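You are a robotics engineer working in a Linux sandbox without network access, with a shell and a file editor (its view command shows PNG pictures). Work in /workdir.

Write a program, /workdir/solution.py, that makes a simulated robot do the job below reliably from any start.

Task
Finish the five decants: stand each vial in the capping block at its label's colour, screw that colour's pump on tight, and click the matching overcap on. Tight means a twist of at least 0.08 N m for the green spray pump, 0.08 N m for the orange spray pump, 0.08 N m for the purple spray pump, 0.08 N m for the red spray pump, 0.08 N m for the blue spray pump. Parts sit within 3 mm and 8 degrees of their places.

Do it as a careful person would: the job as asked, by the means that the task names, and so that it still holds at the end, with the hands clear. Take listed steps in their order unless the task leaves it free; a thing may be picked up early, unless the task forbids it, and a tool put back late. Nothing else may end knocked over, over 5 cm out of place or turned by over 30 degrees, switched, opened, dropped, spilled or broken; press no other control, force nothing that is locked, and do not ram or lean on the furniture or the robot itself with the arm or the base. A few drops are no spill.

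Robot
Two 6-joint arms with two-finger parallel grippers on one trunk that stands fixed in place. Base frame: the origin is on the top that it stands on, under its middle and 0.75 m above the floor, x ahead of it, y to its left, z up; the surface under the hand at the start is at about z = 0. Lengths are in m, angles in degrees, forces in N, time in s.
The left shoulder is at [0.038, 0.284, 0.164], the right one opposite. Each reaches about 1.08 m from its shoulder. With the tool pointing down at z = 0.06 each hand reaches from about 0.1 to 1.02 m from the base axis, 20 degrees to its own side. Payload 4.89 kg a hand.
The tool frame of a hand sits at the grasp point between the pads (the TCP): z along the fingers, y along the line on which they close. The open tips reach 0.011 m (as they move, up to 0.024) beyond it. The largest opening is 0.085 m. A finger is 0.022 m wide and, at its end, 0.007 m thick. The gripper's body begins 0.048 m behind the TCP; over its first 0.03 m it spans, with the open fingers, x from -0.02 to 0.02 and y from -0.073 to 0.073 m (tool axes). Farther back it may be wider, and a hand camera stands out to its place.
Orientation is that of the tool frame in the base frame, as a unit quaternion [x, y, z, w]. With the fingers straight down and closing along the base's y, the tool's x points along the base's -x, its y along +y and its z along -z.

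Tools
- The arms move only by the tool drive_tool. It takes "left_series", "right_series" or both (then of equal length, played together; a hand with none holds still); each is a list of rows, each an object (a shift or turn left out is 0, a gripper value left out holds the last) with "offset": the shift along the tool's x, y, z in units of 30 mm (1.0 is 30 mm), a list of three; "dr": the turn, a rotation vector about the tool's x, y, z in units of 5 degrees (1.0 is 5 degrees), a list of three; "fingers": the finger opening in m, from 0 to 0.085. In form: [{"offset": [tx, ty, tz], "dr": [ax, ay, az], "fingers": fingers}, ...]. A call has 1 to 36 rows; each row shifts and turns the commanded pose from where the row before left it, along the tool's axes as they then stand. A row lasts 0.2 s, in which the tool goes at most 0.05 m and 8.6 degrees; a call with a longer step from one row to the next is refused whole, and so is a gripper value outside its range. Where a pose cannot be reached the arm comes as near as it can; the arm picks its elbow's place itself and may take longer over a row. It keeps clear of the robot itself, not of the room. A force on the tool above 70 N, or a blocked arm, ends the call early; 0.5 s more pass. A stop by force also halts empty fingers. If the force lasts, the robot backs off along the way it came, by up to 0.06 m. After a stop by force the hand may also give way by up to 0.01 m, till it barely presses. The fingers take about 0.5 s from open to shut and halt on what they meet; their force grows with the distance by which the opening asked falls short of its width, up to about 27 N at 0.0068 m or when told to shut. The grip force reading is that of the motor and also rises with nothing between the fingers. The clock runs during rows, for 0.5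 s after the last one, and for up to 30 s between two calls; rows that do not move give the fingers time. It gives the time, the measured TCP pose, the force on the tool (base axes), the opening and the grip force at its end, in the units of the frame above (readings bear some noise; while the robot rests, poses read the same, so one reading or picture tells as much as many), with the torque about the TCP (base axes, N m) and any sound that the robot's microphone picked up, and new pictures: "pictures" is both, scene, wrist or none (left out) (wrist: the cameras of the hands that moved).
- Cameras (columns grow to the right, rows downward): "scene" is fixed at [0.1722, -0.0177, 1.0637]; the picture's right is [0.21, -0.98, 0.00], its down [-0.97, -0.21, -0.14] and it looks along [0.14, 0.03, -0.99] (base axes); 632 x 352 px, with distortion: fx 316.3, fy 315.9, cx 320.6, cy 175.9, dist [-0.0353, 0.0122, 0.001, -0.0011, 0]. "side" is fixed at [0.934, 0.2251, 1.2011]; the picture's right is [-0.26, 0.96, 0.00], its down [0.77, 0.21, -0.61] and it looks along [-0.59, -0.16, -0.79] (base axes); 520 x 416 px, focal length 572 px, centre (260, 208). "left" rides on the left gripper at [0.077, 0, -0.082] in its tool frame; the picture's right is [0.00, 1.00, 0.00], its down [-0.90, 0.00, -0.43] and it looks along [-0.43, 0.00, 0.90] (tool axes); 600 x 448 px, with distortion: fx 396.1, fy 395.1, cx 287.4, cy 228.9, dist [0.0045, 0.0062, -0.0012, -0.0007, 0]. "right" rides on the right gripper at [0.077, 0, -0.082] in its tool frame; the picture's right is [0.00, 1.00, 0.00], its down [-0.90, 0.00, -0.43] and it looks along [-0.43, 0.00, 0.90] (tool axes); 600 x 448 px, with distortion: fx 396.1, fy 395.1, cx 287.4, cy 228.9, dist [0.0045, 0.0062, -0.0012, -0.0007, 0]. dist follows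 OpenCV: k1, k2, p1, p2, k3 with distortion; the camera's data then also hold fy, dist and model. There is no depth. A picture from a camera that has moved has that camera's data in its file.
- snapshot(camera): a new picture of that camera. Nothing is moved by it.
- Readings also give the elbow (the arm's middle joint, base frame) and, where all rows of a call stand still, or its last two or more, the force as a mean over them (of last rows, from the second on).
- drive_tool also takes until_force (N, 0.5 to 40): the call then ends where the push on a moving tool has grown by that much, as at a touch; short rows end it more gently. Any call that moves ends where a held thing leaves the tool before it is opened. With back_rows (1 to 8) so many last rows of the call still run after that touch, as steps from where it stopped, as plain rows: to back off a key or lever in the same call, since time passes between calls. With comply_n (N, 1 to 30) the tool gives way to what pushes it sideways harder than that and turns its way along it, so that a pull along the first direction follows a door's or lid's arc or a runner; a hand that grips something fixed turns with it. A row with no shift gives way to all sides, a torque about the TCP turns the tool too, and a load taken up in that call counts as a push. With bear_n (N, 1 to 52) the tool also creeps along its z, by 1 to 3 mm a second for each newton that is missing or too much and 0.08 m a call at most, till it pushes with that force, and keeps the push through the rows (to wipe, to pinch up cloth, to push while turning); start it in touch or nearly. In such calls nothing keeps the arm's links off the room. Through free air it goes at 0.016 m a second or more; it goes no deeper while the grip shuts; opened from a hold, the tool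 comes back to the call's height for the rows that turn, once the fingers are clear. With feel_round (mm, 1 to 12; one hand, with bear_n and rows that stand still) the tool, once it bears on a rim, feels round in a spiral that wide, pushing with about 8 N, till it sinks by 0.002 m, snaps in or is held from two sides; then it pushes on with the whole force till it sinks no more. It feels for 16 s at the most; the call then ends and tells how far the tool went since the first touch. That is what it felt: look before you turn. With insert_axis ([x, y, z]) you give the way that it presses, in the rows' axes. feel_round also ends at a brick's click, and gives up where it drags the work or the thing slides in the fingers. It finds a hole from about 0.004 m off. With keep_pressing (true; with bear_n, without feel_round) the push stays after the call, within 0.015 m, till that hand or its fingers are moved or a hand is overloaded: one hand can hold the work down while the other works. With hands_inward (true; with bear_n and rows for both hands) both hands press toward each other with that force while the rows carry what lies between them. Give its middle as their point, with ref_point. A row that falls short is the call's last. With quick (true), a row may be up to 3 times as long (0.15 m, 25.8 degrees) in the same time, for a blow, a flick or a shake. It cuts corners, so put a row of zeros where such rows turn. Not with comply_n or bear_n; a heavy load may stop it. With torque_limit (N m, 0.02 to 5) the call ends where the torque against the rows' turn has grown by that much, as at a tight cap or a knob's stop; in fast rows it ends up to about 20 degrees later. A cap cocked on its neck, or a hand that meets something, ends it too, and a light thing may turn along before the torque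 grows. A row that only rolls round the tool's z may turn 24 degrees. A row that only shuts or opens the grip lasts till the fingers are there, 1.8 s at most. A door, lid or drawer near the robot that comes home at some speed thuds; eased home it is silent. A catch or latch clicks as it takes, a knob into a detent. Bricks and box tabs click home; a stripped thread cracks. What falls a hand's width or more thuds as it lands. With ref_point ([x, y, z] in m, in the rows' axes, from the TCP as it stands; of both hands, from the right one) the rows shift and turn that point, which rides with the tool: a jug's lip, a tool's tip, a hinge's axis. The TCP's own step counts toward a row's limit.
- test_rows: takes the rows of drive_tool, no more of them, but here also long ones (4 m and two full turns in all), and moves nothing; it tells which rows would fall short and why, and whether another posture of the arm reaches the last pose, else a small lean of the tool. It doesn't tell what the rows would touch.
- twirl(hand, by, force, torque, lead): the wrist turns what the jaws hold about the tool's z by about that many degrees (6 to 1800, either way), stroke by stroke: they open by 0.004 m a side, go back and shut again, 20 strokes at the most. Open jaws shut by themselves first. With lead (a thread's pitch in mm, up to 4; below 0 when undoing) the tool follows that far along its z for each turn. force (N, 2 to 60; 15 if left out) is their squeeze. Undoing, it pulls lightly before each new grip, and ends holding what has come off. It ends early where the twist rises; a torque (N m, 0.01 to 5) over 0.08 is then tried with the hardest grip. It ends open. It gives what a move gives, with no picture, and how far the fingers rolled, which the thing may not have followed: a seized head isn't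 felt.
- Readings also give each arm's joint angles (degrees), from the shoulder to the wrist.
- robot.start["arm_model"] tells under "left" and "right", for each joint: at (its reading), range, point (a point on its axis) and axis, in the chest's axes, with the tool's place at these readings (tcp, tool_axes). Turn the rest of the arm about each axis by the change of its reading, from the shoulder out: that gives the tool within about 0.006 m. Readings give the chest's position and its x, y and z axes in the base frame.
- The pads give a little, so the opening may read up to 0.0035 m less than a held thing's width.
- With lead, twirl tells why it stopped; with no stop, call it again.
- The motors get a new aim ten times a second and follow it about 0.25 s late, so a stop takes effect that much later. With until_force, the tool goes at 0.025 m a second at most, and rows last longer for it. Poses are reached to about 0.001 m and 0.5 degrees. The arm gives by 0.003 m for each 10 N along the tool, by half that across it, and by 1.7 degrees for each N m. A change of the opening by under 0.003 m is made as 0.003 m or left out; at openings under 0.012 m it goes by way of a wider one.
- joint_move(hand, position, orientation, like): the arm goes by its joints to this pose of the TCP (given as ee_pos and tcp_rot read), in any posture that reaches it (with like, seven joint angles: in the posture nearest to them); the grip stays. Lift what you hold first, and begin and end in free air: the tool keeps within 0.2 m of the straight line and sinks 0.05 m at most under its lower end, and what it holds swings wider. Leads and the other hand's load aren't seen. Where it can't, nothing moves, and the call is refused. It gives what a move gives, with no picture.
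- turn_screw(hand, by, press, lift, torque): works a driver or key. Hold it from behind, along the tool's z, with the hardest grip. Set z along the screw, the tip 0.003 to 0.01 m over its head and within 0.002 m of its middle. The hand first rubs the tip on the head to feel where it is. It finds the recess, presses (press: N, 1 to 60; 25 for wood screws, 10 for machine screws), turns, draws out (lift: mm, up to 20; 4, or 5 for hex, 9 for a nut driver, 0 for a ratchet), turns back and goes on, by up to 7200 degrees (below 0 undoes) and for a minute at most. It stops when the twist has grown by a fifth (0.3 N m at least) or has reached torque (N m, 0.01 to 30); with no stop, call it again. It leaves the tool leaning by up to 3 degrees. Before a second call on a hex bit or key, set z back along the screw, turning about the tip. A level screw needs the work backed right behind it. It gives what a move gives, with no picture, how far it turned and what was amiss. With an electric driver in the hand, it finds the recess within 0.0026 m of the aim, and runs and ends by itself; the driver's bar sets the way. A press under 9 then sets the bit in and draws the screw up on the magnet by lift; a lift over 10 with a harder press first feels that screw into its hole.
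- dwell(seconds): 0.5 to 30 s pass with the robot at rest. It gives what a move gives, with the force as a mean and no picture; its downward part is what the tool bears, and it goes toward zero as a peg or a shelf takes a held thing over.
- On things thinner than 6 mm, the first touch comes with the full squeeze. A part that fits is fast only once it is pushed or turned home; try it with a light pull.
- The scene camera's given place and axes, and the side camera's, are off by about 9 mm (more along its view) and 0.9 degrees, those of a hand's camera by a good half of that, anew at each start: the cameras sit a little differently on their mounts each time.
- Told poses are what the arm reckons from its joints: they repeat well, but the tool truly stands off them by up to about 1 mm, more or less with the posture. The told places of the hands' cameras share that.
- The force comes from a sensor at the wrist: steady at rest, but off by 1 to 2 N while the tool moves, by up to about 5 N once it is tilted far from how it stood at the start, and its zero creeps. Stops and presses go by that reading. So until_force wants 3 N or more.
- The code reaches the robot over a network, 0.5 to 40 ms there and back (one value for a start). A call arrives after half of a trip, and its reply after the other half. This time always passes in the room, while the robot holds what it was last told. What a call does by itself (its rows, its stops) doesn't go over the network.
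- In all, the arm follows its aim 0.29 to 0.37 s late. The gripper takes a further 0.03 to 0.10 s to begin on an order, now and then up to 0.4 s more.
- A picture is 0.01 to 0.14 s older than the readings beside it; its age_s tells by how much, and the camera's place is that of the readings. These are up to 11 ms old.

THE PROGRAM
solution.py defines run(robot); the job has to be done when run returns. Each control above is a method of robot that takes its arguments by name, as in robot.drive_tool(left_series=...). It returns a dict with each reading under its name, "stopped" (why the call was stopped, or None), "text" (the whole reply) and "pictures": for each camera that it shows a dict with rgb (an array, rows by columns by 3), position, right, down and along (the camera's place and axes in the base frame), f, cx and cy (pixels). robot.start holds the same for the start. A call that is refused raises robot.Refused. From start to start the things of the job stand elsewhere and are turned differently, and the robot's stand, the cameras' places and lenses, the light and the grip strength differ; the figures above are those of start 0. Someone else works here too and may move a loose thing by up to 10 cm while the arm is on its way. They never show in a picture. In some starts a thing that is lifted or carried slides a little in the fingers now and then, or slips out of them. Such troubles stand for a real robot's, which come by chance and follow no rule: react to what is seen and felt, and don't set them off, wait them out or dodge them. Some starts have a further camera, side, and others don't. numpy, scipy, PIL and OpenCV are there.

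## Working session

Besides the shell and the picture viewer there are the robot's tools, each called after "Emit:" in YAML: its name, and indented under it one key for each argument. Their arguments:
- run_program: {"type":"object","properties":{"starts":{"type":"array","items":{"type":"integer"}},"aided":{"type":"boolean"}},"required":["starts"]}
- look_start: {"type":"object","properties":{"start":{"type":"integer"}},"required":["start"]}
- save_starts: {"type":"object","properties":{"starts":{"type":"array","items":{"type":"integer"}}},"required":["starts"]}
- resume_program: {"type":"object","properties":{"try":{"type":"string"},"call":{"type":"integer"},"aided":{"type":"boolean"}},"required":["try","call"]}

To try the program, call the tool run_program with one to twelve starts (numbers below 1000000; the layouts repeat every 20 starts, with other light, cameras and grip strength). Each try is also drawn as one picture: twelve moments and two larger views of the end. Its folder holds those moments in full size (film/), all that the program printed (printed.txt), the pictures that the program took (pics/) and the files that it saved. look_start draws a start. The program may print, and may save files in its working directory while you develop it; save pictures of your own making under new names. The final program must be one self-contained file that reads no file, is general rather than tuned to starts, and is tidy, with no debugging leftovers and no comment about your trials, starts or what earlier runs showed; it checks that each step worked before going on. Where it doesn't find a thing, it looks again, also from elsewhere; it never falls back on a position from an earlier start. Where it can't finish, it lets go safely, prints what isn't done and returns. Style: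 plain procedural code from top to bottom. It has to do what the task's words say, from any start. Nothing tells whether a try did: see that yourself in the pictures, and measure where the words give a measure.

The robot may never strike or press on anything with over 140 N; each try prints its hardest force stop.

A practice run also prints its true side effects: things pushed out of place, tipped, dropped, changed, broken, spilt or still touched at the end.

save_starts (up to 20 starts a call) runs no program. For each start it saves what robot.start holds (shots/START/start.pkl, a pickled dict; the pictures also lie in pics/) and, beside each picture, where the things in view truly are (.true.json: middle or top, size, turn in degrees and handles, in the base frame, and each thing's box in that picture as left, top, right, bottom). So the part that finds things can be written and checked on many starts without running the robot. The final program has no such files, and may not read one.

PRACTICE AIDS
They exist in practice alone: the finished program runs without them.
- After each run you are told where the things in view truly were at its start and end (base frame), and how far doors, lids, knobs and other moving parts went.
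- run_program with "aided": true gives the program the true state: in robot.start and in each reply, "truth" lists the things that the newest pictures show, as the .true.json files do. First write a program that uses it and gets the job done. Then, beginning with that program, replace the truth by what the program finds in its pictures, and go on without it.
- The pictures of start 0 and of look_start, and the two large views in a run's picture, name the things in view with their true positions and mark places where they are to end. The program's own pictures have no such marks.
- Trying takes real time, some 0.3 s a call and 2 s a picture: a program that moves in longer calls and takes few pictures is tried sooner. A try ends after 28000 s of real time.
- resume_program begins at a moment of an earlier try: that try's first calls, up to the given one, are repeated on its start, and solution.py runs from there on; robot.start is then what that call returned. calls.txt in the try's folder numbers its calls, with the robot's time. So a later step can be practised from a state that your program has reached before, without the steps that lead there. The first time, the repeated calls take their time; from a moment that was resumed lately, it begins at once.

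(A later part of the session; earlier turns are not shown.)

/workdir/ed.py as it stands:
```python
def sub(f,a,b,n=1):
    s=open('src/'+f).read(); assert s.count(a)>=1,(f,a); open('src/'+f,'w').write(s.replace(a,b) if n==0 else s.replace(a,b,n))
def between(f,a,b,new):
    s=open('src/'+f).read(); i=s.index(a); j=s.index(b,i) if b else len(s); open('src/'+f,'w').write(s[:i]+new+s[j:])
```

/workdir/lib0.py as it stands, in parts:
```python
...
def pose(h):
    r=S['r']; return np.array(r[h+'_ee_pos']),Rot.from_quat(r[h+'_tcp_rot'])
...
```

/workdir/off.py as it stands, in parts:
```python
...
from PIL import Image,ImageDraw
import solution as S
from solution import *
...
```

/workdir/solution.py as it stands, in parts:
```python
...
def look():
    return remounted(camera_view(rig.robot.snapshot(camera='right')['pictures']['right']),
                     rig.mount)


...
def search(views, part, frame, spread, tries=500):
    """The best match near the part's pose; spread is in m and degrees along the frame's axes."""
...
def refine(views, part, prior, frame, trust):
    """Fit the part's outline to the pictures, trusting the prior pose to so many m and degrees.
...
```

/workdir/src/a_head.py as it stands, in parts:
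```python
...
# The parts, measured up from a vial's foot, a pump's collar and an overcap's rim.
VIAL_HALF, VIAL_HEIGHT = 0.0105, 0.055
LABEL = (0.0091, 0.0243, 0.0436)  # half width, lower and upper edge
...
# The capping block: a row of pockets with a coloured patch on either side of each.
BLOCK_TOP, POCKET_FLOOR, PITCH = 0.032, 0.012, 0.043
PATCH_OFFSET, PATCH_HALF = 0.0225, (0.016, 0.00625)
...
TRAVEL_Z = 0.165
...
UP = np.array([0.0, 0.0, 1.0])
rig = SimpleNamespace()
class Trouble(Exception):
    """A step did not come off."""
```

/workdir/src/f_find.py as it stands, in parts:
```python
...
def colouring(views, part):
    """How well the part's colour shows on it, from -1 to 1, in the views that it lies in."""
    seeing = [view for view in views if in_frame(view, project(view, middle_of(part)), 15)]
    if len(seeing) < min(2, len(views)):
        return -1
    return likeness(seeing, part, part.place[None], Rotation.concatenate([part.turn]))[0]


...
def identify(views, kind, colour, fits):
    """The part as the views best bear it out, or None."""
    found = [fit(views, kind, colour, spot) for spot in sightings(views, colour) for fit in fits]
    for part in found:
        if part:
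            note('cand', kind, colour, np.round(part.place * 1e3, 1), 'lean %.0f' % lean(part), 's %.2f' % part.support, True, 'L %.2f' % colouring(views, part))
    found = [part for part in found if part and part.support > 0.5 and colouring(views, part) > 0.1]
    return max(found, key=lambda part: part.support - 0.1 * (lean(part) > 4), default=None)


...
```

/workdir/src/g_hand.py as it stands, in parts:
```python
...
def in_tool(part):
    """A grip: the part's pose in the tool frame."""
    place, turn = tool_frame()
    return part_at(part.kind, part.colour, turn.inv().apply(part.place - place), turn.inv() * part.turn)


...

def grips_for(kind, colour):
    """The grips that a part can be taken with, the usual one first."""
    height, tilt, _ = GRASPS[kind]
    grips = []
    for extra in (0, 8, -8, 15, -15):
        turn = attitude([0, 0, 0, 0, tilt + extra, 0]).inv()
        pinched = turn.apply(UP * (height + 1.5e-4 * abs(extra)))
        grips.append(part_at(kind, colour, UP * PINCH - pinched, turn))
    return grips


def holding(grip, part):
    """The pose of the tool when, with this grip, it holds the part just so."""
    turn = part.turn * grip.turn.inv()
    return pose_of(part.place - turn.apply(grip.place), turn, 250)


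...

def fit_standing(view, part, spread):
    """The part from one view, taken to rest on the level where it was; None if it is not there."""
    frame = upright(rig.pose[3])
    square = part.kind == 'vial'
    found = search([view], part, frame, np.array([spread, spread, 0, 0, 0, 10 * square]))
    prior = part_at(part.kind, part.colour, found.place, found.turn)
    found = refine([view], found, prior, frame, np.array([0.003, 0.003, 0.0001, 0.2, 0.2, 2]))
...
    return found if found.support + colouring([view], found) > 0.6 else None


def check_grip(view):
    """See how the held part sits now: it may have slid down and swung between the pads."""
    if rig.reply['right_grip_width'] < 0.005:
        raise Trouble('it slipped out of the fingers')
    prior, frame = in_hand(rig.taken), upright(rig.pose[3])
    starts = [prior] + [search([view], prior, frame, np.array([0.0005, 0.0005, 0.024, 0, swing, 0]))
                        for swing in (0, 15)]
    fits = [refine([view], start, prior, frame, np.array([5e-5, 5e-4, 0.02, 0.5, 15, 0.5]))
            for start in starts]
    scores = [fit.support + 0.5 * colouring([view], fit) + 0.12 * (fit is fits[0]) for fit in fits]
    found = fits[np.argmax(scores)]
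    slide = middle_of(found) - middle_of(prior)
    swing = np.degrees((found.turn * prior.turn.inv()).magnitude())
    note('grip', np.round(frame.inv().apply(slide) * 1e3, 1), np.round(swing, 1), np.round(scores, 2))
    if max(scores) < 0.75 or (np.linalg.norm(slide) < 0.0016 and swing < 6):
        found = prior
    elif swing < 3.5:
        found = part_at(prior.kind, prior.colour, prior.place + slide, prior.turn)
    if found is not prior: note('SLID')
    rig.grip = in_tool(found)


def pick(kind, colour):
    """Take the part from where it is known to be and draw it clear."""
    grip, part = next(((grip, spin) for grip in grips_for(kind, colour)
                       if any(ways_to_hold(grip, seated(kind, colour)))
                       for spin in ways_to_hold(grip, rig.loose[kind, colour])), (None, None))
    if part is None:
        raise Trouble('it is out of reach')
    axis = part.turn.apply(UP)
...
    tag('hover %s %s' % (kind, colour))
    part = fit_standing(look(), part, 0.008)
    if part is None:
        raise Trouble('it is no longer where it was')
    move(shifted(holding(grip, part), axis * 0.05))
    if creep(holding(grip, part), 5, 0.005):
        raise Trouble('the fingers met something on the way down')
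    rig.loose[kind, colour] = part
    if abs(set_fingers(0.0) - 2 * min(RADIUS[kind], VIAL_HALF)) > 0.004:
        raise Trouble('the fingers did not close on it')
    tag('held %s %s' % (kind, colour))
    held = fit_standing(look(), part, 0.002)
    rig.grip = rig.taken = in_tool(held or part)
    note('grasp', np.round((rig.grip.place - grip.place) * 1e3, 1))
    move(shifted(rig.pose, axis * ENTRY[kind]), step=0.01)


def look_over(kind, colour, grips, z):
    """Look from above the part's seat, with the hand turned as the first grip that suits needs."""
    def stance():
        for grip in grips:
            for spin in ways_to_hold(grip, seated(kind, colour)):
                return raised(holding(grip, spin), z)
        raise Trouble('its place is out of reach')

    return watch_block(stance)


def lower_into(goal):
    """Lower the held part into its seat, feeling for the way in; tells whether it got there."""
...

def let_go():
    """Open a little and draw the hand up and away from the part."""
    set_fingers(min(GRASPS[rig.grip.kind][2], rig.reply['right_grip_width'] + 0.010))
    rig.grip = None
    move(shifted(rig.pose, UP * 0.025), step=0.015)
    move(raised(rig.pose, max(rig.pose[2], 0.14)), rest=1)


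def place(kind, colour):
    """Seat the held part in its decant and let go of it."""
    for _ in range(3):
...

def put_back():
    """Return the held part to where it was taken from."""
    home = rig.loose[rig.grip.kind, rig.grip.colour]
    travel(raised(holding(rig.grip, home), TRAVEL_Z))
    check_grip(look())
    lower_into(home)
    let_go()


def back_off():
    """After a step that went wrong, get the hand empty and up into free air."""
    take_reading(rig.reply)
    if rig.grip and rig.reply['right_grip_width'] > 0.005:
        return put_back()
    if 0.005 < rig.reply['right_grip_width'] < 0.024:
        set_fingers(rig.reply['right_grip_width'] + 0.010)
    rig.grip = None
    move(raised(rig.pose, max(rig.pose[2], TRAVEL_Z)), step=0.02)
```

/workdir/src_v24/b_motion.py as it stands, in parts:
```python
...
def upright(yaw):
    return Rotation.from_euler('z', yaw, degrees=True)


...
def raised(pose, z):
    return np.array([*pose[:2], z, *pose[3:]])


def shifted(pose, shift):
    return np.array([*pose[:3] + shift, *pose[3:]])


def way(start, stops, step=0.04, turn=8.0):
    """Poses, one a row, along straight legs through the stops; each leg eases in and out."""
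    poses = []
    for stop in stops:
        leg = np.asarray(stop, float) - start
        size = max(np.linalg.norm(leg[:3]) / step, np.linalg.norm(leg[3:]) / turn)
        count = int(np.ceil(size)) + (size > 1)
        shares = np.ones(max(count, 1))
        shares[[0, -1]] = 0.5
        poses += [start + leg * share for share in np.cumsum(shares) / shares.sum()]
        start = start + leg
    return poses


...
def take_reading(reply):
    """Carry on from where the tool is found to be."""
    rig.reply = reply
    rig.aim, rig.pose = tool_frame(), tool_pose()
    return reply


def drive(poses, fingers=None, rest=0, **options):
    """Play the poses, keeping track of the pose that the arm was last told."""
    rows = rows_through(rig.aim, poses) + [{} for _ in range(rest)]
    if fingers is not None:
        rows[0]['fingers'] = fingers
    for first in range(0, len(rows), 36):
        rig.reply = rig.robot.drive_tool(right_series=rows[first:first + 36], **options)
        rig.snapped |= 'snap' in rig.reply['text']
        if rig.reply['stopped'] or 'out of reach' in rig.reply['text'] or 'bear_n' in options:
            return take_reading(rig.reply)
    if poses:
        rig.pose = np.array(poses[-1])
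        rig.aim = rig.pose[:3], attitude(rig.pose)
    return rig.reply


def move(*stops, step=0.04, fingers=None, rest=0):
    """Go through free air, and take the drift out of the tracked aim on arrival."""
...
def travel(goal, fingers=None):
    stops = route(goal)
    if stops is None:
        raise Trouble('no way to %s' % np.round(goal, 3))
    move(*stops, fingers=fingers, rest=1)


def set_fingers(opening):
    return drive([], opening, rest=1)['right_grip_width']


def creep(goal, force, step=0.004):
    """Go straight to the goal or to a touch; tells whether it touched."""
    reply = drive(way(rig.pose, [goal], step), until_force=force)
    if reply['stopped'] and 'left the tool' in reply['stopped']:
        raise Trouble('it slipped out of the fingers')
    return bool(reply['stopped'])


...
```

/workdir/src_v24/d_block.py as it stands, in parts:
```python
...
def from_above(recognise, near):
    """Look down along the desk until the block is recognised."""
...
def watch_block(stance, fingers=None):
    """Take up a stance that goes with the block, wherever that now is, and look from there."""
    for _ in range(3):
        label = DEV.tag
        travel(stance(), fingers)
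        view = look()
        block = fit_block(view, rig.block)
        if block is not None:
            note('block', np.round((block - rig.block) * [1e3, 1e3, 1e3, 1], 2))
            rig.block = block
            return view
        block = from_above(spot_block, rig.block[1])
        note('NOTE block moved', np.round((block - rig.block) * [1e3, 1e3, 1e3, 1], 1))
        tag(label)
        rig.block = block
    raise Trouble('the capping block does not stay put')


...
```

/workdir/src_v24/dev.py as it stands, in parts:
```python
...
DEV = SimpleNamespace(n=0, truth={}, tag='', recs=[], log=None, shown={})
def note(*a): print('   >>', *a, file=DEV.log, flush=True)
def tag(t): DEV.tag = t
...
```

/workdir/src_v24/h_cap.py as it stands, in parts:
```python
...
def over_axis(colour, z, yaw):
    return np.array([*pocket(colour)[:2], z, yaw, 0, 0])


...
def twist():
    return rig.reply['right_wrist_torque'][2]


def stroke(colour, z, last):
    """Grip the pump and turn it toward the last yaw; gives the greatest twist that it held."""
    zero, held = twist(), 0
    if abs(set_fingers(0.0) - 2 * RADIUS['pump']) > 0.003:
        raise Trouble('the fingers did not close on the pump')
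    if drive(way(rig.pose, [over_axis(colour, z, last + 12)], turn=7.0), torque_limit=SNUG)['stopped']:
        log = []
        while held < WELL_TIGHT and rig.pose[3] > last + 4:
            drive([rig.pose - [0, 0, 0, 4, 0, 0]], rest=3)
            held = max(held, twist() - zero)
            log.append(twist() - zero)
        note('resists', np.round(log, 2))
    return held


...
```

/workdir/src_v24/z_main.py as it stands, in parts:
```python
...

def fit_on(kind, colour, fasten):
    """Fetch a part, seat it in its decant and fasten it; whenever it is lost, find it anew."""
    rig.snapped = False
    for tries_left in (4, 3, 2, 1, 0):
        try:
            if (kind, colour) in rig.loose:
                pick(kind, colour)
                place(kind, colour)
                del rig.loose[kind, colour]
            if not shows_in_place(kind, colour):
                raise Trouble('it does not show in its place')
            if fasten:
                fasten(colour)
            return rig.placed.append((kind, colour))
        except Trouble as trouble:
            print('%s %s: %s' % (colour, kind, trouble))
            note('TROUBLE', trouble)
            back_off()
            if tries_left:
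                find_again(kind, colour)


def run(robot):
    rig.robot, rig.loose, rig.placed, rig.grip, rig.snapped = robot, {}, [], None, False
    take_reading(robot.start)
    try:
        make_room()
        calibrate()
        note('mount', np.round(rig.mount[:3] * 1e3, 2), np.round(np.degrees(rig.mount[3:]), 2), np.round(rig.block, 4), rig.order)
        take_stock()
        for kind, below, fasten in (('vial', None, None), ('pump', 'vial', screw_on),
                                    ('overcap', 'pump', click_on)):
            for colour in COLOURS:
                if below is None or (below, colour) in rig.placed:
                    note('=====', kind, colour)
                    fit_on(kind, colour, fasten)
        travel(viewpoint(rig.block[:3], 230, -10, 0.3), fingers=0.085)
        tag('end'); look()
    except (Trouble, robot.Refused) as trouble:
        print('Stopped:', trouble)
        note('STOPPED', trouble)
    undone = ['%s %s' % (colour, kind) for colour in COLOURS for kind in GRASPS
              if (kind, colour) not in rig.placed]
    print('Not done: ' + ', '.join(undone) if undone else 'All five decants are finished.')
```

View /workdir/v/a.png

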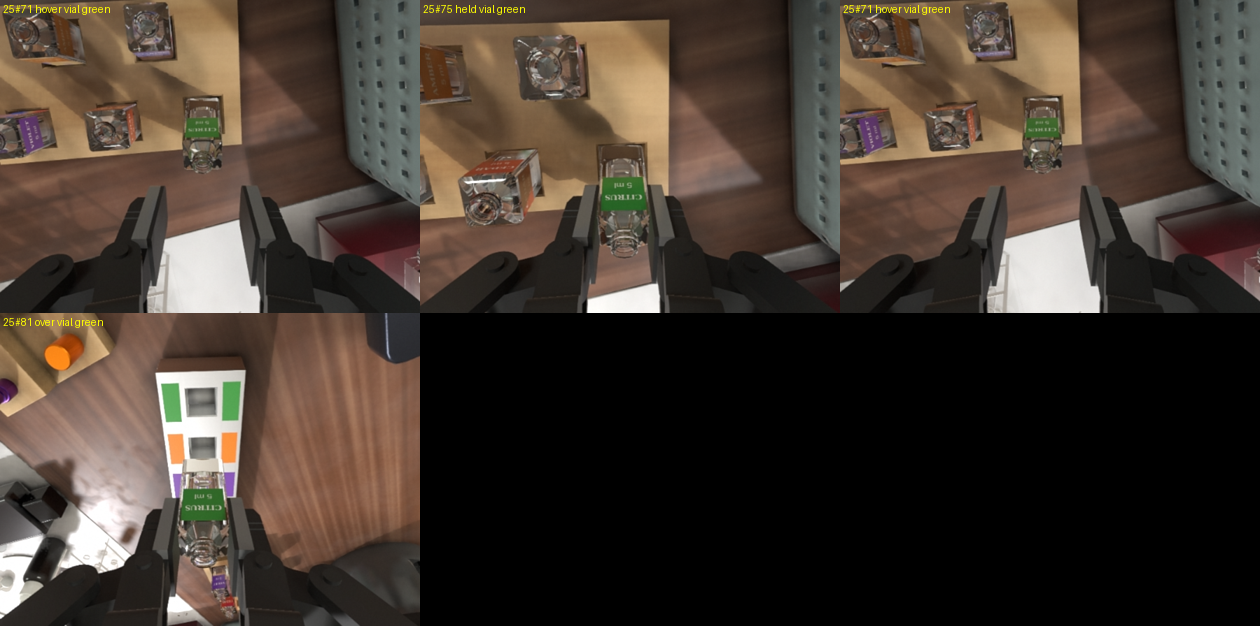

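```bash
cd /workdir && python - <<'E'
from ed import *
sub('a_head.py','VIAL_HALF, VIAL_HEIGHT = 0.0105, 0.055','VIAL_HALF = 0.0105')
sub('a_head.py','BLOCK_TOP, POCKET_FLOOR, PITCH = 0.032, 0.012, 0.043','BLOCK_TOP, PITCH = 0.032, 0.043')
sub('b_motion.py','step=0.04, turn=8.0','step=0.04, turn=7.0')
sub('b_motion.py',"'snap' in rig.reply['text']","'snap' in rig.reply['text'].partition('heard')[2]")
sub('h_cap.py',"[over_axis(colour, z, last + 12)], turn=7.0)","[over_axis(colour, z, last + 12)])")
sub('h_cap.py',"log = []\n","log = []  # dev\n"); sub('h_cap.py',"log.append(twist() - zero)\n","log.append(twist() - zero)  # dev\n")
sub('d_block.py',"label = DEV.tag\n","label = DEV.tag  # dev\n")
sub('d_block.py',"""        block = from_above(spot_block, rig.block[1])
        note('NOTE block moved', np.round((block - rig.block) * [1e3, 1e3, 1e3, 1], 1))
        tag(label)
        rig.block = block
""","""        old = rig.block  # dev
        rig.block = from_above(spot_block, rig.block[1])
        note('NOTE block moved', np.round((rig.block - old) * [1e3, 1e3, 1e3, 1], 1))
        tag(label)
""")
sub('f_find.py',"""    for part in found:
        if part:
""","""    for part in found:  # dev
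        if part:  # dev
""")
sub('g_hand.py',"if found is not prior: note('SLID')","if found is not prior: note('SLID')  # dev")
sub('z_main.py',"tag('end'); look()","tag('end'); look()  # dev")
sub('z_main.py',"except Trouble as trouble:\n            print('%s %s","except (Trouble, rig.robot.Refused) as trouble:\n            print('%s %s")
between('g_hand.py','def fit_standing','def check_grip','''def fit_resting(part, spread, least):
    """The part in a fresh picture, resting as it was; least is how well it has to match."""
    view, frame = look(), upright(rig.pose[3])
    found = search([view], part, frame, np.array([spread, spread, 0, 0, 0, 10 * (part.kind == 'vial')]))
    found = refine([view], found, found, frame, np.array([0.003, 0.003, 0.0001, 0.2, 0.2, 2]))
    note('standing', part.kind, part.colour, np.round(found.place * 1e3, 1), 'moved', np.round((found.place - part.place) * 1e3, 1), 's %.2f L %.2f' % (found.support, colouring([view], found)))
    if found.support + colouring([view], found) < least:
        raise Trouble('it is no longer where it was')
    return found


''')
sub('g_hand.py',"""    part = fit_standing(look(), part, 0.008)
    if part is None:
        raise Trouble('it is no longer where it was')
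""","""    part = fit_resting(part, 0.008, 0.6)
""")
sub('g_hand.py',"""    held = fit_standing(look(), part, 0.002)
    rig.grip = rig.taken = in_tool(held or part)
""","""    rig.grip = rig.taken = in_tool(fit_resting(part, 0.002, 0.2))
""")
sub('g_hand.py',"""    if rig.reply['right_grip_width'] < 0.005:
        raise Trouble('it slipped""","""    if not gripping():
        raise Trouble('it slipped""")
sub('g_hand.py','def grips_for','''def gripping():
    return 0.005 < rig.reply['right_grip_width'] < 0.0235


def grips_for''')
between('g_hand.py','def let_go','def look_over','''def let_go():
    """Open a little and draw the hand up and away."""
    if gripping():
        set_fingers(rig.reply['right_grip_width'] + 0.010)
    rig.grip = None
    move(shifted(rig.pose, UP * 0.025), step=0.015)
    move(raised(rig.pose, max(rig.pose[2], 0.14)), rest=1)


''')
between('g_hand.py','def put_back',None,'''def back_off():
    """After a step that went wrong, put back what is held and get up into free air."""
    take_reading(rig.reply)
    if rig.grip and gripping():
        home = rig.loose[rig.grip.kind, rig.grip.colour]
        try:
            travel(raised(holding(rig.grip, home), TRAVEL_Z))
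            check_grip(look())
            lower_into(home)
        except Trouble:
            if gripping():
                creep(raised(rig.pose, 0.04), 3.5)
    let_go()
''')
E
cat > build.sh <<'E'
#!/bin/sh
# build.sh MAIN [final]
cd /workdir
if [ "$2" = final ]; then cat src/[a-y]_*.py src/$1.py | grep -vE '^\s*(tag|note)\(|# dev$' | python -c "
import re,sys; sys.stdout.write(re.sub(r'\n+(# -{20})', r'\n\n\n\1', sys.stdin.read()))" > solution.py; else cat src/[a-y]_*.py src/$1.py src/dev.py > solution.py; fi
python -c "import solution"
E
cat > src/z_exp.py <<'E'
E
python - <<'E'
s=open('/workdir/src/z_main.py').read()
# fake moves: shift what the program believes
s=s.replace("""                    fit_on(kind, colour, fasten)
""","""                    if colour == 'green':
                        a = FAKE.uniform(0, 6.28); d = FAKE.uniform(0.03, 0.1) * np.array([0.6 * np.cos(a), np.sin(a), 0]); t = upright(FAKE.uniform(-20, 20))
                        ps = [p for p in rig.loose.values() if p.kind == kind]; c = np.mean([p.place for p in ps], 0)
                        for p in ps: p.place = c + t.apply(p.place - c) + d; p.turn = t * p.turn
                        note('NOTE fake parts', np.round(d * 1e3))
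                    if colour == 'red':
                        a = FAKE.uniform(0, 6.28); d = FAKE.uniform(0.03, 0.1) * np.array([0.6 * np.cos(a), np.sin(a), 0, 0]); d[3] = FAKE.uniform(-20, 20)
                        rig.block = rig.block + d
                        note('NOTE fake block', np.round(d * [1e3, 1e3, 1, 1]))
                    fit_on(kind, colour, fasten)
""").replace("    take_reading(robot.start)\n","    take_reading(robot.start)\n    FAKE = np.random.default_rng(int(abs(rig.pose[2]) * 1e5))\n")
open('/workdir/src/z_exp.py','w').write(s)
E
./build.sh z_main final && wc -l solution.py && grep -n "DEV\|note(\|tag(" solution.py; ./build.sh z_exp
```

```text
1082 solution.pyTraceback (most recent call last):
  File "<stdin>", line 55, in <module>
  File "/workdir/ed.py", line 4, in between
    s=open('src/'+f).read(); i=s.index(a); j=s.index(b,i) if b else len(s); open('src/'+f,'w').write(s[:i]+new+s[j:])
                                             ~~~~~~~^^^^^
ValueError: substring not found
```

Emit:
run_program:
  starts: [60,63,76,78]
  aided: true

```text
start 60: the program ran to its end; ended at 1229 s after 1005 calls; force stops 0; side effects: none; picture: runs/026_start60/film.png
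truly, at the start (base frame, m): capping block middle [0.195, 0.111, 0.016], turned 119.0 degrees; citrus decant vial middle [0.28, 0.434, 0.034], turned -89.0 degrees; amber decant vial middle [0.233, 0.352, 0.034], turned -89.0 degrees; violet decant vial middle [0.281, 0.326, 0.034], turned -89.0 degrees; cedar decant vial middle [0.281, 0.38, 0.034], turned -89.0 degrees; marine decant vial middle [0.232, 0.406, 0.034], turned -89.0 degrees; green spray pump middle [0.285, -0.113, 0.036], turned -94.0 degrees; green overcap middle [0.233, -0.147, 0.034], turned -94.0 degrees; orange spray pump middle [0.28, -0.187, 0.036], turned -94.0 degrees; orange overcap middle [0.24, -0.036, 0.034], turned -94.0 degrees; purple spray pump middle [0.289, -0.039, 0.036], turned -94.0 degrees; purple overcap middle [0.23, -0.184, 0.034], turned -94.0 degrees; red spray pump middle [0.282, -0.15, 0.036], turned -94.0 degrees; red overcap middle [0.237, -0.073, 0.034], turned -94.0 degrees; blue spray pump middle [0.287, -0.076, 0.036], turned -94.0 degrees; blue overcap middle [0.235, -0.11, 0.034], turned -94.0 degrees
truly, at the end (base frame, m): capping block middle [0.195, 0.111, 0.016], turned 120.0 degrees; citrus decant vial middle [0.238, 0.037, 0.04], turned -153.0 degrees; amber decant vial middle [0.217, 0.074, 0.04], turned -63.0 degrees; violet decant vial middle [0.195, 0.111, 0.04], turned 27.0 degrees; cedar decant vial middle [0.174, 0.149, 0.04], turned 27.0 degrees; marine decant vial middle [0.153, 0.186, 0.04], turned -62.0 degrees; green spray pump middle [0.238, 0.037, 0.056], turned -45.0 degrees; green overcap middle [0.238, 0.037, 0.073], turned -58.0 degrees; orange spray pump middle [0.217, 0.074, 0.056], turned 56.0 degrees; orange overcap middle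 [0.217, 0.074, 0.073], turned -70.0 degrees; purple spray pump middle [0.195, 0.111, 0.056], turned -43.0 degrees; purple overcap middle [0.195, 0.111, 0.073], turned 78.0 degrees; red spray pump middle [0.174, 0.149, 0.056], turned -60.0 degrees; red overcap middle [0.174, 0.149, 0.073], turned -55.0 degrees; blue spray pump middle [0.153, 0.186, 0.056], turned -33.0 degrees; blue overcap middle [0.153, 0.186, 0.073], turned -70.0 degrees
green vial: it is no longer where it was
orange vial: it is no longer where it was
purple vial: it is no longer where it was
red vial: it is no longer where it was
blue vial: it is no longer where it was
green pump: it is no longer where it was
orange pump: it is no longer where it was
purple pump: it is no longer where it was
red pump: it is no longer where it was
blue pump: it is no longer where it was
green overcap: it is no longer where it was
orange overcap: it is no longer where it was
purple overcap: it is no longer where it was
red overcap: it is no longer where it was
blue overcap: it is no longer where it was
All five decants are finished.

start 63: the program ran to its end; ended at 318 s after 279 calls; force stops 0; side effects: none; picture: runs/026_start63/film.png
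truly, at the start (base frame, m): capping block middle [0.232, 0.091, 0.016], turned -97.0 degrees; citrus decant vial middle [0.331, 0.363, 0.034], turned -94.0 degrees; amber decant vial middle [0.278, 0.285, 0.034], turned -94.0 degrees; violet decant vial middle [0.324, 0.256, 0.034], turned -94.0 degrees; cedar decant vial middle [0.328, 0.309, 0.034], turned -94.0 degrees; marine decant vial middle [0.198, 0.295, 0.028], turned 63.0 degrees; green spray pump middle [0.28, -0.139, 0.036], turned -74.0 degrees; green overcap middle [0.242, -0.189, 0.034], turned -74.0 degrees; orange spray pump middle [0.3, -0.21, 0.036], turned -74.0 degrees; orange overcap middle [0.211, -0.082, 0.034], turned -74.0 degrees; purple spray pump middle [0.259, -0.068, 0.036], turned -74.0 degrees; purple overcap middle [0.252, -0.224, 0.034], turned -74.0 degrees; red spray pump middle [0.29, -0.175, 0.036], turned -74.0 degrees; red overcap middle [0.221, -0.118, 0.034], turned -74.0 degrees; blue spray pump middle [0.27, -0.104, 0.036], turned -74.0 degrees; blue overcap middle [0.232, -0.153, 0.034], turned -74.0 degrees
truly, at the end (base frame, m): capping block middle [0.232, 0.088, 0.016], turned -97.0 degrees; citrus decant vial middle [0.242, 0.174, 0.04], turned -97.0 degrees; amber decant vial middle [0.237, 0.131, 0.04], turned -7.0 degrees; violet decant vial middle [0.231, 0.088, 0.04], turned -7.0 degrees; cedar decant vial middle [0.227, 0.045, 0.04], turned -7.0 degrees; marine decant vial middle [0.198, 0.295, 0.028], turned 63.0 degrees; green spray pump middle [0.28, -0.139, 0.036], turned -74.0 degrees; green overcap middle [0.242, -0.189, 0.034], turned -74.0 degrees; orange spray pump middle [0.3, -0.21, 0.036], turned -74.0 degrees; orange overcap middle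 [0.211, -0.082, 0.034], turned -74.0 degrees; purple spray pump middle [0.259, -0.068, 0.036], turned -74.0 degrees; purple overcap middle [0.252, -0.224, 0.034], turned -74.0 degrees; red spray pump middle [0.29, -0.175, 0.036], turned -74.0 degrees; red overcap middle [0.221, -0.118, 0.034], turned -74.0 degrees; blue spray pump middle [0.27, -0.104, 0.036], turned -74.0 degrees; blue overcap middle [0.232, -0.153, 0.034], turned -74.0 degrees
green vial: it is no longer where it was
orange vial: it is no longer where it was
purple vial: it is no longer where it was
red vial: it is no longer where it was
blue vial: it is no longer where it was
Stopped: the hand did not get through: stopped in row 3 (left hand): the arm was blocked (arm near the other arm); the commanded pose is now the measured one
Not done: green pump, green overcap, orange pump, orange overcap, purple pump, purple overcap, red pump, red overcap, blue vial, blue pump, blue overcap

start 76: the program ran to its end; ended at 771 s after 647 calls; force stops 0; side effects: tube rack tipped; test tube tipped; test tube tipped; test tube tipped; test tube tipped; test tube tipped; picture: runs/026_start76/film.png
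truly, at the start (base frame, m): capping block middle [0.241, 0.077, 0.016], turned -125.0 degrees; citrus decant vial middle [0.298, 0.37, 0.034], turned -80.0 degrees; amber decant vial middle [0.265, 0.282, 0.034], turned -80.0 degrees; violet decant vial middle [0.317, 0.264, 0.034], turned -80.0 degrees; cedar decant vial middle [0.307, 0.317, 0.034], turned -80.0 degrees; marine decant vial middle [0.255, 0.335, 0.034], turned -80.0 degrees; green spray pump middle [0.323, -0.163, 0.036], turned -88.0 degrees; green overcap middle [0.274, -0.201, 0.034], turned -88.0 degrees; orange spray pump middle [0.325, -0.237, 0.036], turned -88.0 degrees; orange overcap middle [0.27, -0.09, 0.034], turned -88.0 degrees; purple spray pump middle [0.32, -0.089, 0.036], turned -88.0 degrees; purple overcap middle [0.275, -0.238, 0.034], turned -88.0 degrees; red spray pump middle [0.324, -0.2, 0.036], turned -88.0 degrees; red overcap middle [0.271, -0.127, 0.034], turned -88.0 degrees; blue spray pump middle [0.321, -0.126, 0.036], turned -88.0 degrees; blue overcap middle [0.273, -0.164, 0.034], turned -88.0 degrees
truly, at the end (base frame, m): capping block middle [0.241, 0.077, 0.016], turned -125.0 degrees; citrus decant vial middle [0.297, 0.37, 0.034], turned -79.0 degrees; amber decant vial middle [0.265, 0.112, 0.04], turned -127.0 degrees; violet decant vial middle [0.314, 0.272, 0.035], turned -80.0 degrees; cedar decant vial middle [0.308, 0.318, 0.034], turned -79.0 degrees; marine decant vial middle [0.192, 0.006, 0.04], turned -128.0 degrees; green spray pump middle [0.323, -0.163, 0.036], turned -88.0 degrees; green overcap middle [0.274, -0.201, 0.034], turned -88.0 degrees; orange spray pump middle [0.265, 0.112, 0.056], turned 61.0 degrees; orange overcap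 middle [0.265, 0.112, 0.073], turned -90.0 degrees; purple spray pump middle [0.32, -0.089, 0.036], turned -88.0 degrees; purple overcap middle [0.275, -0.238, 0.034], turned -88.0 degrees; red spray pump middle [0.324, -0.2, 0.036], turned -88.0 degrees; red overcap middle [0.271, -0.127, 0.034], turned -88.0 degrees; blue spray pump middle [0.192, 0.006, 0.056], turned -29.0 degrees; blue overcap middle [0.192, 0.006, 0.073], turned -95.0 degrees
green vial: it is no longer where it was
green vial: it is no longer where it was
green vial: it is no longer where it was
green vial: it is no longer where it was
green vial: it is no longer where it was
orange vial: it is no longer where it was
purple vial: it is no longer where it was
purple vial: the fingers met something on the way down
purple vial: the fingers met something on the way down
purple vial: the fingers met something on the way down
purple vial: the fingers met something on the way down
red vial: it is no longer where it was
red vial: the fingers met something on the way down
red vial: the fingers met something on the way down
red vial: the fingers met something on the way down
red vial: the fingers met something on the way down
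blue vial: it is no longer where it was
Not done: green vial, green pump, green overcap, purple vial, purple pump, purple overcap, red vial, red pump, red overcap

start 78: the program ran to its end; ended at 1788 s after 1420 calls; force stops 0; side effects: none; picture: runs/026_start78/film.png
truly, at the start (base frame, m): capping block middle [0.238, 0.075, 0.016], turned 9.0 degrees; citrus decant vial middle [0.255, 0.313, 0.034], turned -101.0 degrees; amber decant vial middle [0.192, 0.243, 0.034], turned -101.0 degrees; violet decant vial middle [0.234, 0.207, 0.034], turned -101.0 degrees; cedar decant vial middle [0.245, 0.26, 0.034], turned -101.0 degrees; marine decant vial middle [0.203, 0.296, 0.034], turned -101.0 degrees; green spray pump middle [0.269, -0.138, 0.036], turned -83.0 degrees; green overcap middle [0.224, -0.181, 0.034], turned -83.0 degrees; orange spray pump middle [0.278, -0.212, 0.036], turned -83.0 degrees; orange overcap middle [0.211, -0.071, 0.034], turned -83.0 degrees; purple spray pump middle [0.26, -0.065, 0.036], turned -83.0 degrees; purple overcap middle [0.229, -0.218, 0.034], turned -83.0 degrees; red spray pump middle [0.274, -0.175, 0.036], turned -83.0 degrees; red overcap middle [0.215, -0.108, 0.034], turned -83.0 degrees; blue spray pump middle [0.265, -0.102, 0.036], turned -83.0 degrees; blue overcap middle [0.22, -0.145, 0.034], turned -83.0 degrees
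truly, at the end (base frame, m): capping block middle [0.238, 0.074, 0.016], turned 10.0 degrees; citrus decant vial middle [0.153, 0.059, 0.04], turned -83.0 degrees; amber decant vial middle [0.195, 0.067, 0.04], turned -172.0 degrees; violet decant vial middle [0.238, 0.074, 0.04], turned -170.0 degrees; cedar decant vial middle [0.28, 0.081, 0.04], turned -173.0 degrees; marine decant vial middle [0.322, 0.089, 0.04], turned -173.0 degrees; green spray pump middle [0.153, 0.059, 0.056], turned -65.0 degrees; green overcap middle [0.176, 0.078, 0.04], turned 150.0 degrees; orange spray pump middle [0.195, 0.067, 0.056], turned 67.0 degrees; orange overcap middle [0.195, 0.067, 0.073], turned -85.0 degrees; purple spray pump middle [0.238, 0.074, 0.056], turned -72.0 degrees; purple overcap middle [0.238, 0.074, 0.073], turned 64.0 degrees; red spray pump middle [0.28, 0.081, 0.056], turned 18.0 degrees; red overcap middle [0.28, 0.081, 0.073], turned -83.0 degrees; blue spray pump middle [0.322, 0.089, 0.056], turned -132.0 degrees; blue overcap middle [0.322, 0.089, 0.073], turned -115.0 degrees
green vial: it is no longer where it was
orange vial: it is no longer where it was
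purple vial: it is no longer where it was
red vial: it is no longer where it was
blue vial: it is no longer where it was
green pump: it slipped out of the fingers
orange pump: it is no longer where it was
purple pump: it is no longer where it was
red pump: it is no longer where it was
blue pump: it is no longer where it was
green overcap: it is no longer where it was
green overcap: the overcap is not on the pump
green overcap: the hand did not get through: stopped in row 34 (right hand): the arm was blocked (forearm on something outside); the commanded pose is now the measured one
green overcap: the overcap is not on the pump
green overcap: the overcap is not on the pump
orange overcap: it is no longer where it was
purple overcap: it is no longer where it was
purple overcap: the overcap does not click on
red overcap: it is no longer where it was
blue overcap: it is no longer where it was
Not done: green overcap
```

```bash
cd /workdir; cat src/g_hand.py; cat ed.py; cat build.sh
```

```text
# ---------------------------------------------------------------- picking and placing

def in_tool(part):
    """A grip: the part's pose in the tool frame."""
    place, turn = tool_frame()
    return part_at(part.kind, part.colour, turn.inv().apply(part.place - place), turn.inv() * part.turn)


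def in_hand(grip):
    place, turn = tool_frame()
    return part_at(grip.kind, grip.colour, place + turn.apply(grip.place), turn * grip.turn)


def gripping():
    return 0.005 < rig.reply['right_grip_width'] < 0.0235


def grips_for(kind, colour):
    """The grips that a part can be taken with, the usual one first."""
    height, tilt, _ = GRASPS[kind]
    grips = []
    for extra in (0, 8, -8, 15, -15):
        turn = attitude([0, 0, 0, 0, tilt + extra, 0]).inv()
        pinched = turn.apply(UP * (height + 1.5e-4 * abs(extra)))
        grips.append(part_at(kind, colour, UP * PINCH - pinched, turn))
    return grips


def holding(grip, part):
    """The pose of the tool when, with this grip, it holds the part just so."""
    turn = part.turn * grip.turn.inv()
    return pose_of(part.place - turn.apply(grip.place), turn, 250)


def spins(part):
    """The part in all the ways that it can be turned about its axis and be the same."""
    return [part_at(part.kind, part.colour, part.place, part.turn * upright(angle))
            for angle in range(0, 360, 90 if part.kind == 'vial' else 15)]


def neighbours(part):
    placed = [seated(kind, colour) for kind, colour in rig.placed if colour != part.colour]
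    return placed + [other for name, other in rig.loose.items() if name != (part.kind, part.colour)]


def overhang(pose):
    """How far the hand stands out beyond the job's own things, where anything may be."""
    corners = pose[:3] + attitude(pose).apply(HAND_CORNERS)
    x, y, z = corners.T
    return (max(x.max() - rig.bounds[0], 0) + max(rig.bounds[1] - y.min(), y.max() - rig.bounds[2], 0)
            + 3 * max(0.08 - z.min(), 0))


def awkwardness(pose, part):
    """A measure, in m, of how near the hand would come to other things; the less the better."""
    reach = GRASPS[part.kind][2] / 2 + 0.016
    gap = 0.006
    for other in neighbours(part):
        if abs(middle_of(other)[2] - middle_of(part)[2]) < 0.022:
            x, y, _ = abs(attitude(pose).inv().apply(middle_of(other) - pose[:3]))
            gap = min(gap, np.hypot(max(x - 0.011, 0), max(y - reach, 0)) - RADIUS[other.kind])
    return overhang(pose) - 3 * gap + abs(pose[3] - 235) * 5e-5


def ways_to_hold(grip, part):
    """The part's spins that the hand can reach with this grip, the roomiest first."""
    for spin in sorted(spins(part), key=lambda spin: awkwardness(holding(grip, spin), part)):
        pose = holding(grip, spin)
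        clear = shifted(pose, spin.turn.apply(UP) * 0.05)
        stops = route(clear)
        if stops and reachable(stops + [pose]):
            yield spin


def fit_resting(part, spread, least):
    """The part in a fresh picture, resting as it was; least is how well it has to match."""
    view, frame = look(), upright(rig.pose[3])
    found = search([view], part, frame, np.array([spread, spread, 0, 0, 0, 10 * (part.kind == 'vial')]))
    found = refine([view], found, found, frame, np.array([0.003, 0.003, 0.0001, 0.2, 0.2, 2]))
    note('standing', part.kind, part.colour, np.round(found.place * 1e3, 1), 'moved', np.round((found.place - part.place) * 1e3, 1), 's %.2f L %.2f' % (found.support, colouring([view], found)))
    if found.support + colouring([view], found) < least:
        raise Trouble('it is no longer where it was')
    return found


def check_grip(view):
    """See how the held part sits now: it may have slid down and swung between the pads."""
    if not gripping():
        raise Trouble('it slipped out of the fingers')
    prior, frame = in_hand(rig.taken), upright(rig.pose[3])
    starts = [prior] + [search([view], prior, frame, np.array([0.0005, 0.0005, 0.024, 0, swing, 0]))
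                        for swing in (0, 15)]
    fits = [refine([view], start, prior, frame, np.array([5e-5, 5e-4, 0.02, 0.5, 15, 0.5]))
            for start in starts]
    scores = [fit.support + 0.5 * colouring([view], fit) + 0.12 * (fit is fits[0]) for fit in fits]
    found = fits[np.argmax(scores)]
    slide = middle_of(found) - middle_of(prior)
    swing = np.degrees((found.turn * prior.turn.inv()).magnitude())
    note('grip', np.round(frame.inv().apply(slide) * 1e3, 1), np.round(swing, 1), np.round(scores, 2))
    if max(scores) < 0.75 or (np.linalg.norm(slide) < 0.0016 and swing < 6):
        found = prior
    elif swing < 3.5:
        found = part_at(prior.kind, prior.colour, prior.place + slide, prior.turn)
    if found is not prior: note('SLID')  # dev
    rig.grip = in_tool(found)


def pick(kind, colour):
    """Take the part from where it is known to be and draw it clear."""
    grip, part = next(((grip, spin) for grip in grips_for(kind, colour)
                       if any(ways_to_hold(grip, seated(kind, colour)))
                       for spin in ways_to_hold(grip, rig.loose[kind, colour])), (None, None))
    if part is None:
        raise Trouble('it is out of reach')
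    axis = part.turn.apply(UP)
    travel(shifted(holding(grip, part), axis * 0.05), fingers=GRASPS[kind][2])
    tag('hover %s %s' % (kind, colour))
    part = fit_resting(part, 0.008, 0.6)
    move(shifted(holding(grip, part), axis * 0.05))
    if creep(holding(grip, part), 5, 0.005):
        raise Trouble('the fingers met something on the way down')
    rig.loose[kind, colour] = part
    if abs(set_fingers(0.0) - 2 * min(RADIUS[kind], VIAL_HALF)) > 0.004:
        raise Trouble('the fingers did not close on it')
    tag('held %s %s' % (kind, colour))
    rig.grip = rig.taken = in_tool(fit_resting(part, 0.002, 0.2))
    note('grasp', np.round((rig.grip.place - grip.place) * 1e3, 1))
    move(shifted(rig.pose, axis * ENTRY[kind]), step=0.01)


def look_over(kind, colour, grips, z):
    """Look from above the part's seat, with the hand turned as the first grip that suits needs."""
    def stance():
        for grip in grips:
            for spin in ways_to_hold(grip, seated(kind, colour)):
                return raised(holding(grip, spin), z)
        raise Trouble('its place is out of reach')

    return watch_block(stance)


def lower_into(goal):
    """Lower the held part into its seat, feeling for the way in; tells whether it got there."""
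    there = holding(rig.grip, goal)
    move(shifted(there, UP * (ENTRY[goal.kind] + 0.02)), step=0.02, rest=1)
    note('aim error', np.round((tool_frame()[0] - there[:3])[:2] * 1e3, 1))
    line = there
    for feels_left in (2, 1, 0):
        if not creep(raised(line, there[2] - 0.008), 3.5, 0.005):
            break
        note('height %.1f' % ((rig.pose[2] - there[2]) * 1e3))
        if rig.pose[2] - there[2] < SEAT_TOLERANCE[goal.kind]:
            return True
        if feels_left:
            drive([], rest=2, bear_n=5, feel_round=3,
                  insert_axis=tool_frame()[1].inv().apply(-UP).tolist())
            line = rig.pose
            move(shifted(line, UP * 0.002))
    return False


def let_go():
    """Open a little and draw the hand up and away from the part."""
    set_fingers(min(GRASPS[rig.grip.kind][2], rig.reply['right_grip_width'] + 0.010))
    rig.grip = None
    move(shifted(rig.pose, UP * 0.025), step=0.015)
    move(raised(rig.pose, max(rig.pose[2], 0.14)), rest=1)


def place(kind, colour):
    """Seat the held part in its decant and let go of it."""
    for _ in range(3):
        tag('over %s %s' % (kind, colour))
        check_grip(look_over(kind, colour, [rig.grip], TRAVEL_Z))
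        goal = min(spins(seated(kind, colour)),
                   key=lambda spin: (spin.turn * in_hand(rig.grip).turn.inv()).magnitude())
        if lower_into(goal):
            return let_go()
        move(shifted(rig.pose, UP * ENTRY[kind]), step=0.01)
    raise Trouble('it does not go in')


def shows_in_place(kind, colour):
    """Whether a strong colour shows where the faces of the seated part should be."""
    tag('after %s %s' % (kind, colour))
    view = look_over(kind, colour, grips_for(kind, colour), 0.14)
    part = seated(kind, colour)
    points, normals = (part.turn.apply(vectors) for vectors in surface(kind))
    area = np.clip(((view.place - part.place - points) * normals).sum(1), 0, None)
    tint = area @ tints(sample(view.rgb, project(view, part.place + points))) / area.sum()
    note('tint %.2f' % (np.linalg.norm(tint - rig.cast) / LEAST_TINT[kind]))
    return np.linalg.norm(tint - rig.cast) > LEAST_TINT[kind]


def put_back():
    """Return the held part to where it was taken from."""
    home = rig.loose[rig.grip.kind, rig.grip.colour]
    travel(raised(holding(rig.grip, home), TRAVEL_Z))
    check_grip(look())
    lower_into(home)
    let_go()


def back_off():
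    """After a step that went wrong, get the hand empty and up into free air."""
    take_reading(rig.reply)
    if rig.grip and rig.reply['right_grip_width'] > 0.005:
        return put_back()
    if 0.005 < rig.reply['right_grip_width'] < 0.024:
        set_fingers(rig.reply['right_grip_width'] + 0.010)
    rig.grip = None
    move(raised(rig.pose, max(rig.pose[2], TRAVEL_Z)), step=0.02)
def sub(f,a,b,n=1):
    s=open('src/'+f).read(); assert s.count(a)>=1,(f,a); open('src/'+f,'w').write(s.replace(a,b) if n==0 else s.replace(a,b,n))
def between(f,a,b,new):
    s=open('src/'+f).read(); i=s.index(a); j=s.index(b,i) if b else len(s); open('src/'+f,'w').write(s[:i]+new+s[j:])
#!/bin/sh
# build.sh MAIN [final]
cd /workdir
if [ "$2" = final ]; then cat src/[a-y]_*.py src/$1.py | grep -vE '^\s*(tag|note)\(|# dev$' | python -c "
import re,sys; sys.stdout.write(re.sub(r'\n+(# -{20})', r'\n\n\n\1', sys.stdin.read()))" > solution.py; else cat src/[a-y]_*.py src/$1.py src/dev.py > solution.py; fi
python -c "import solution"
```

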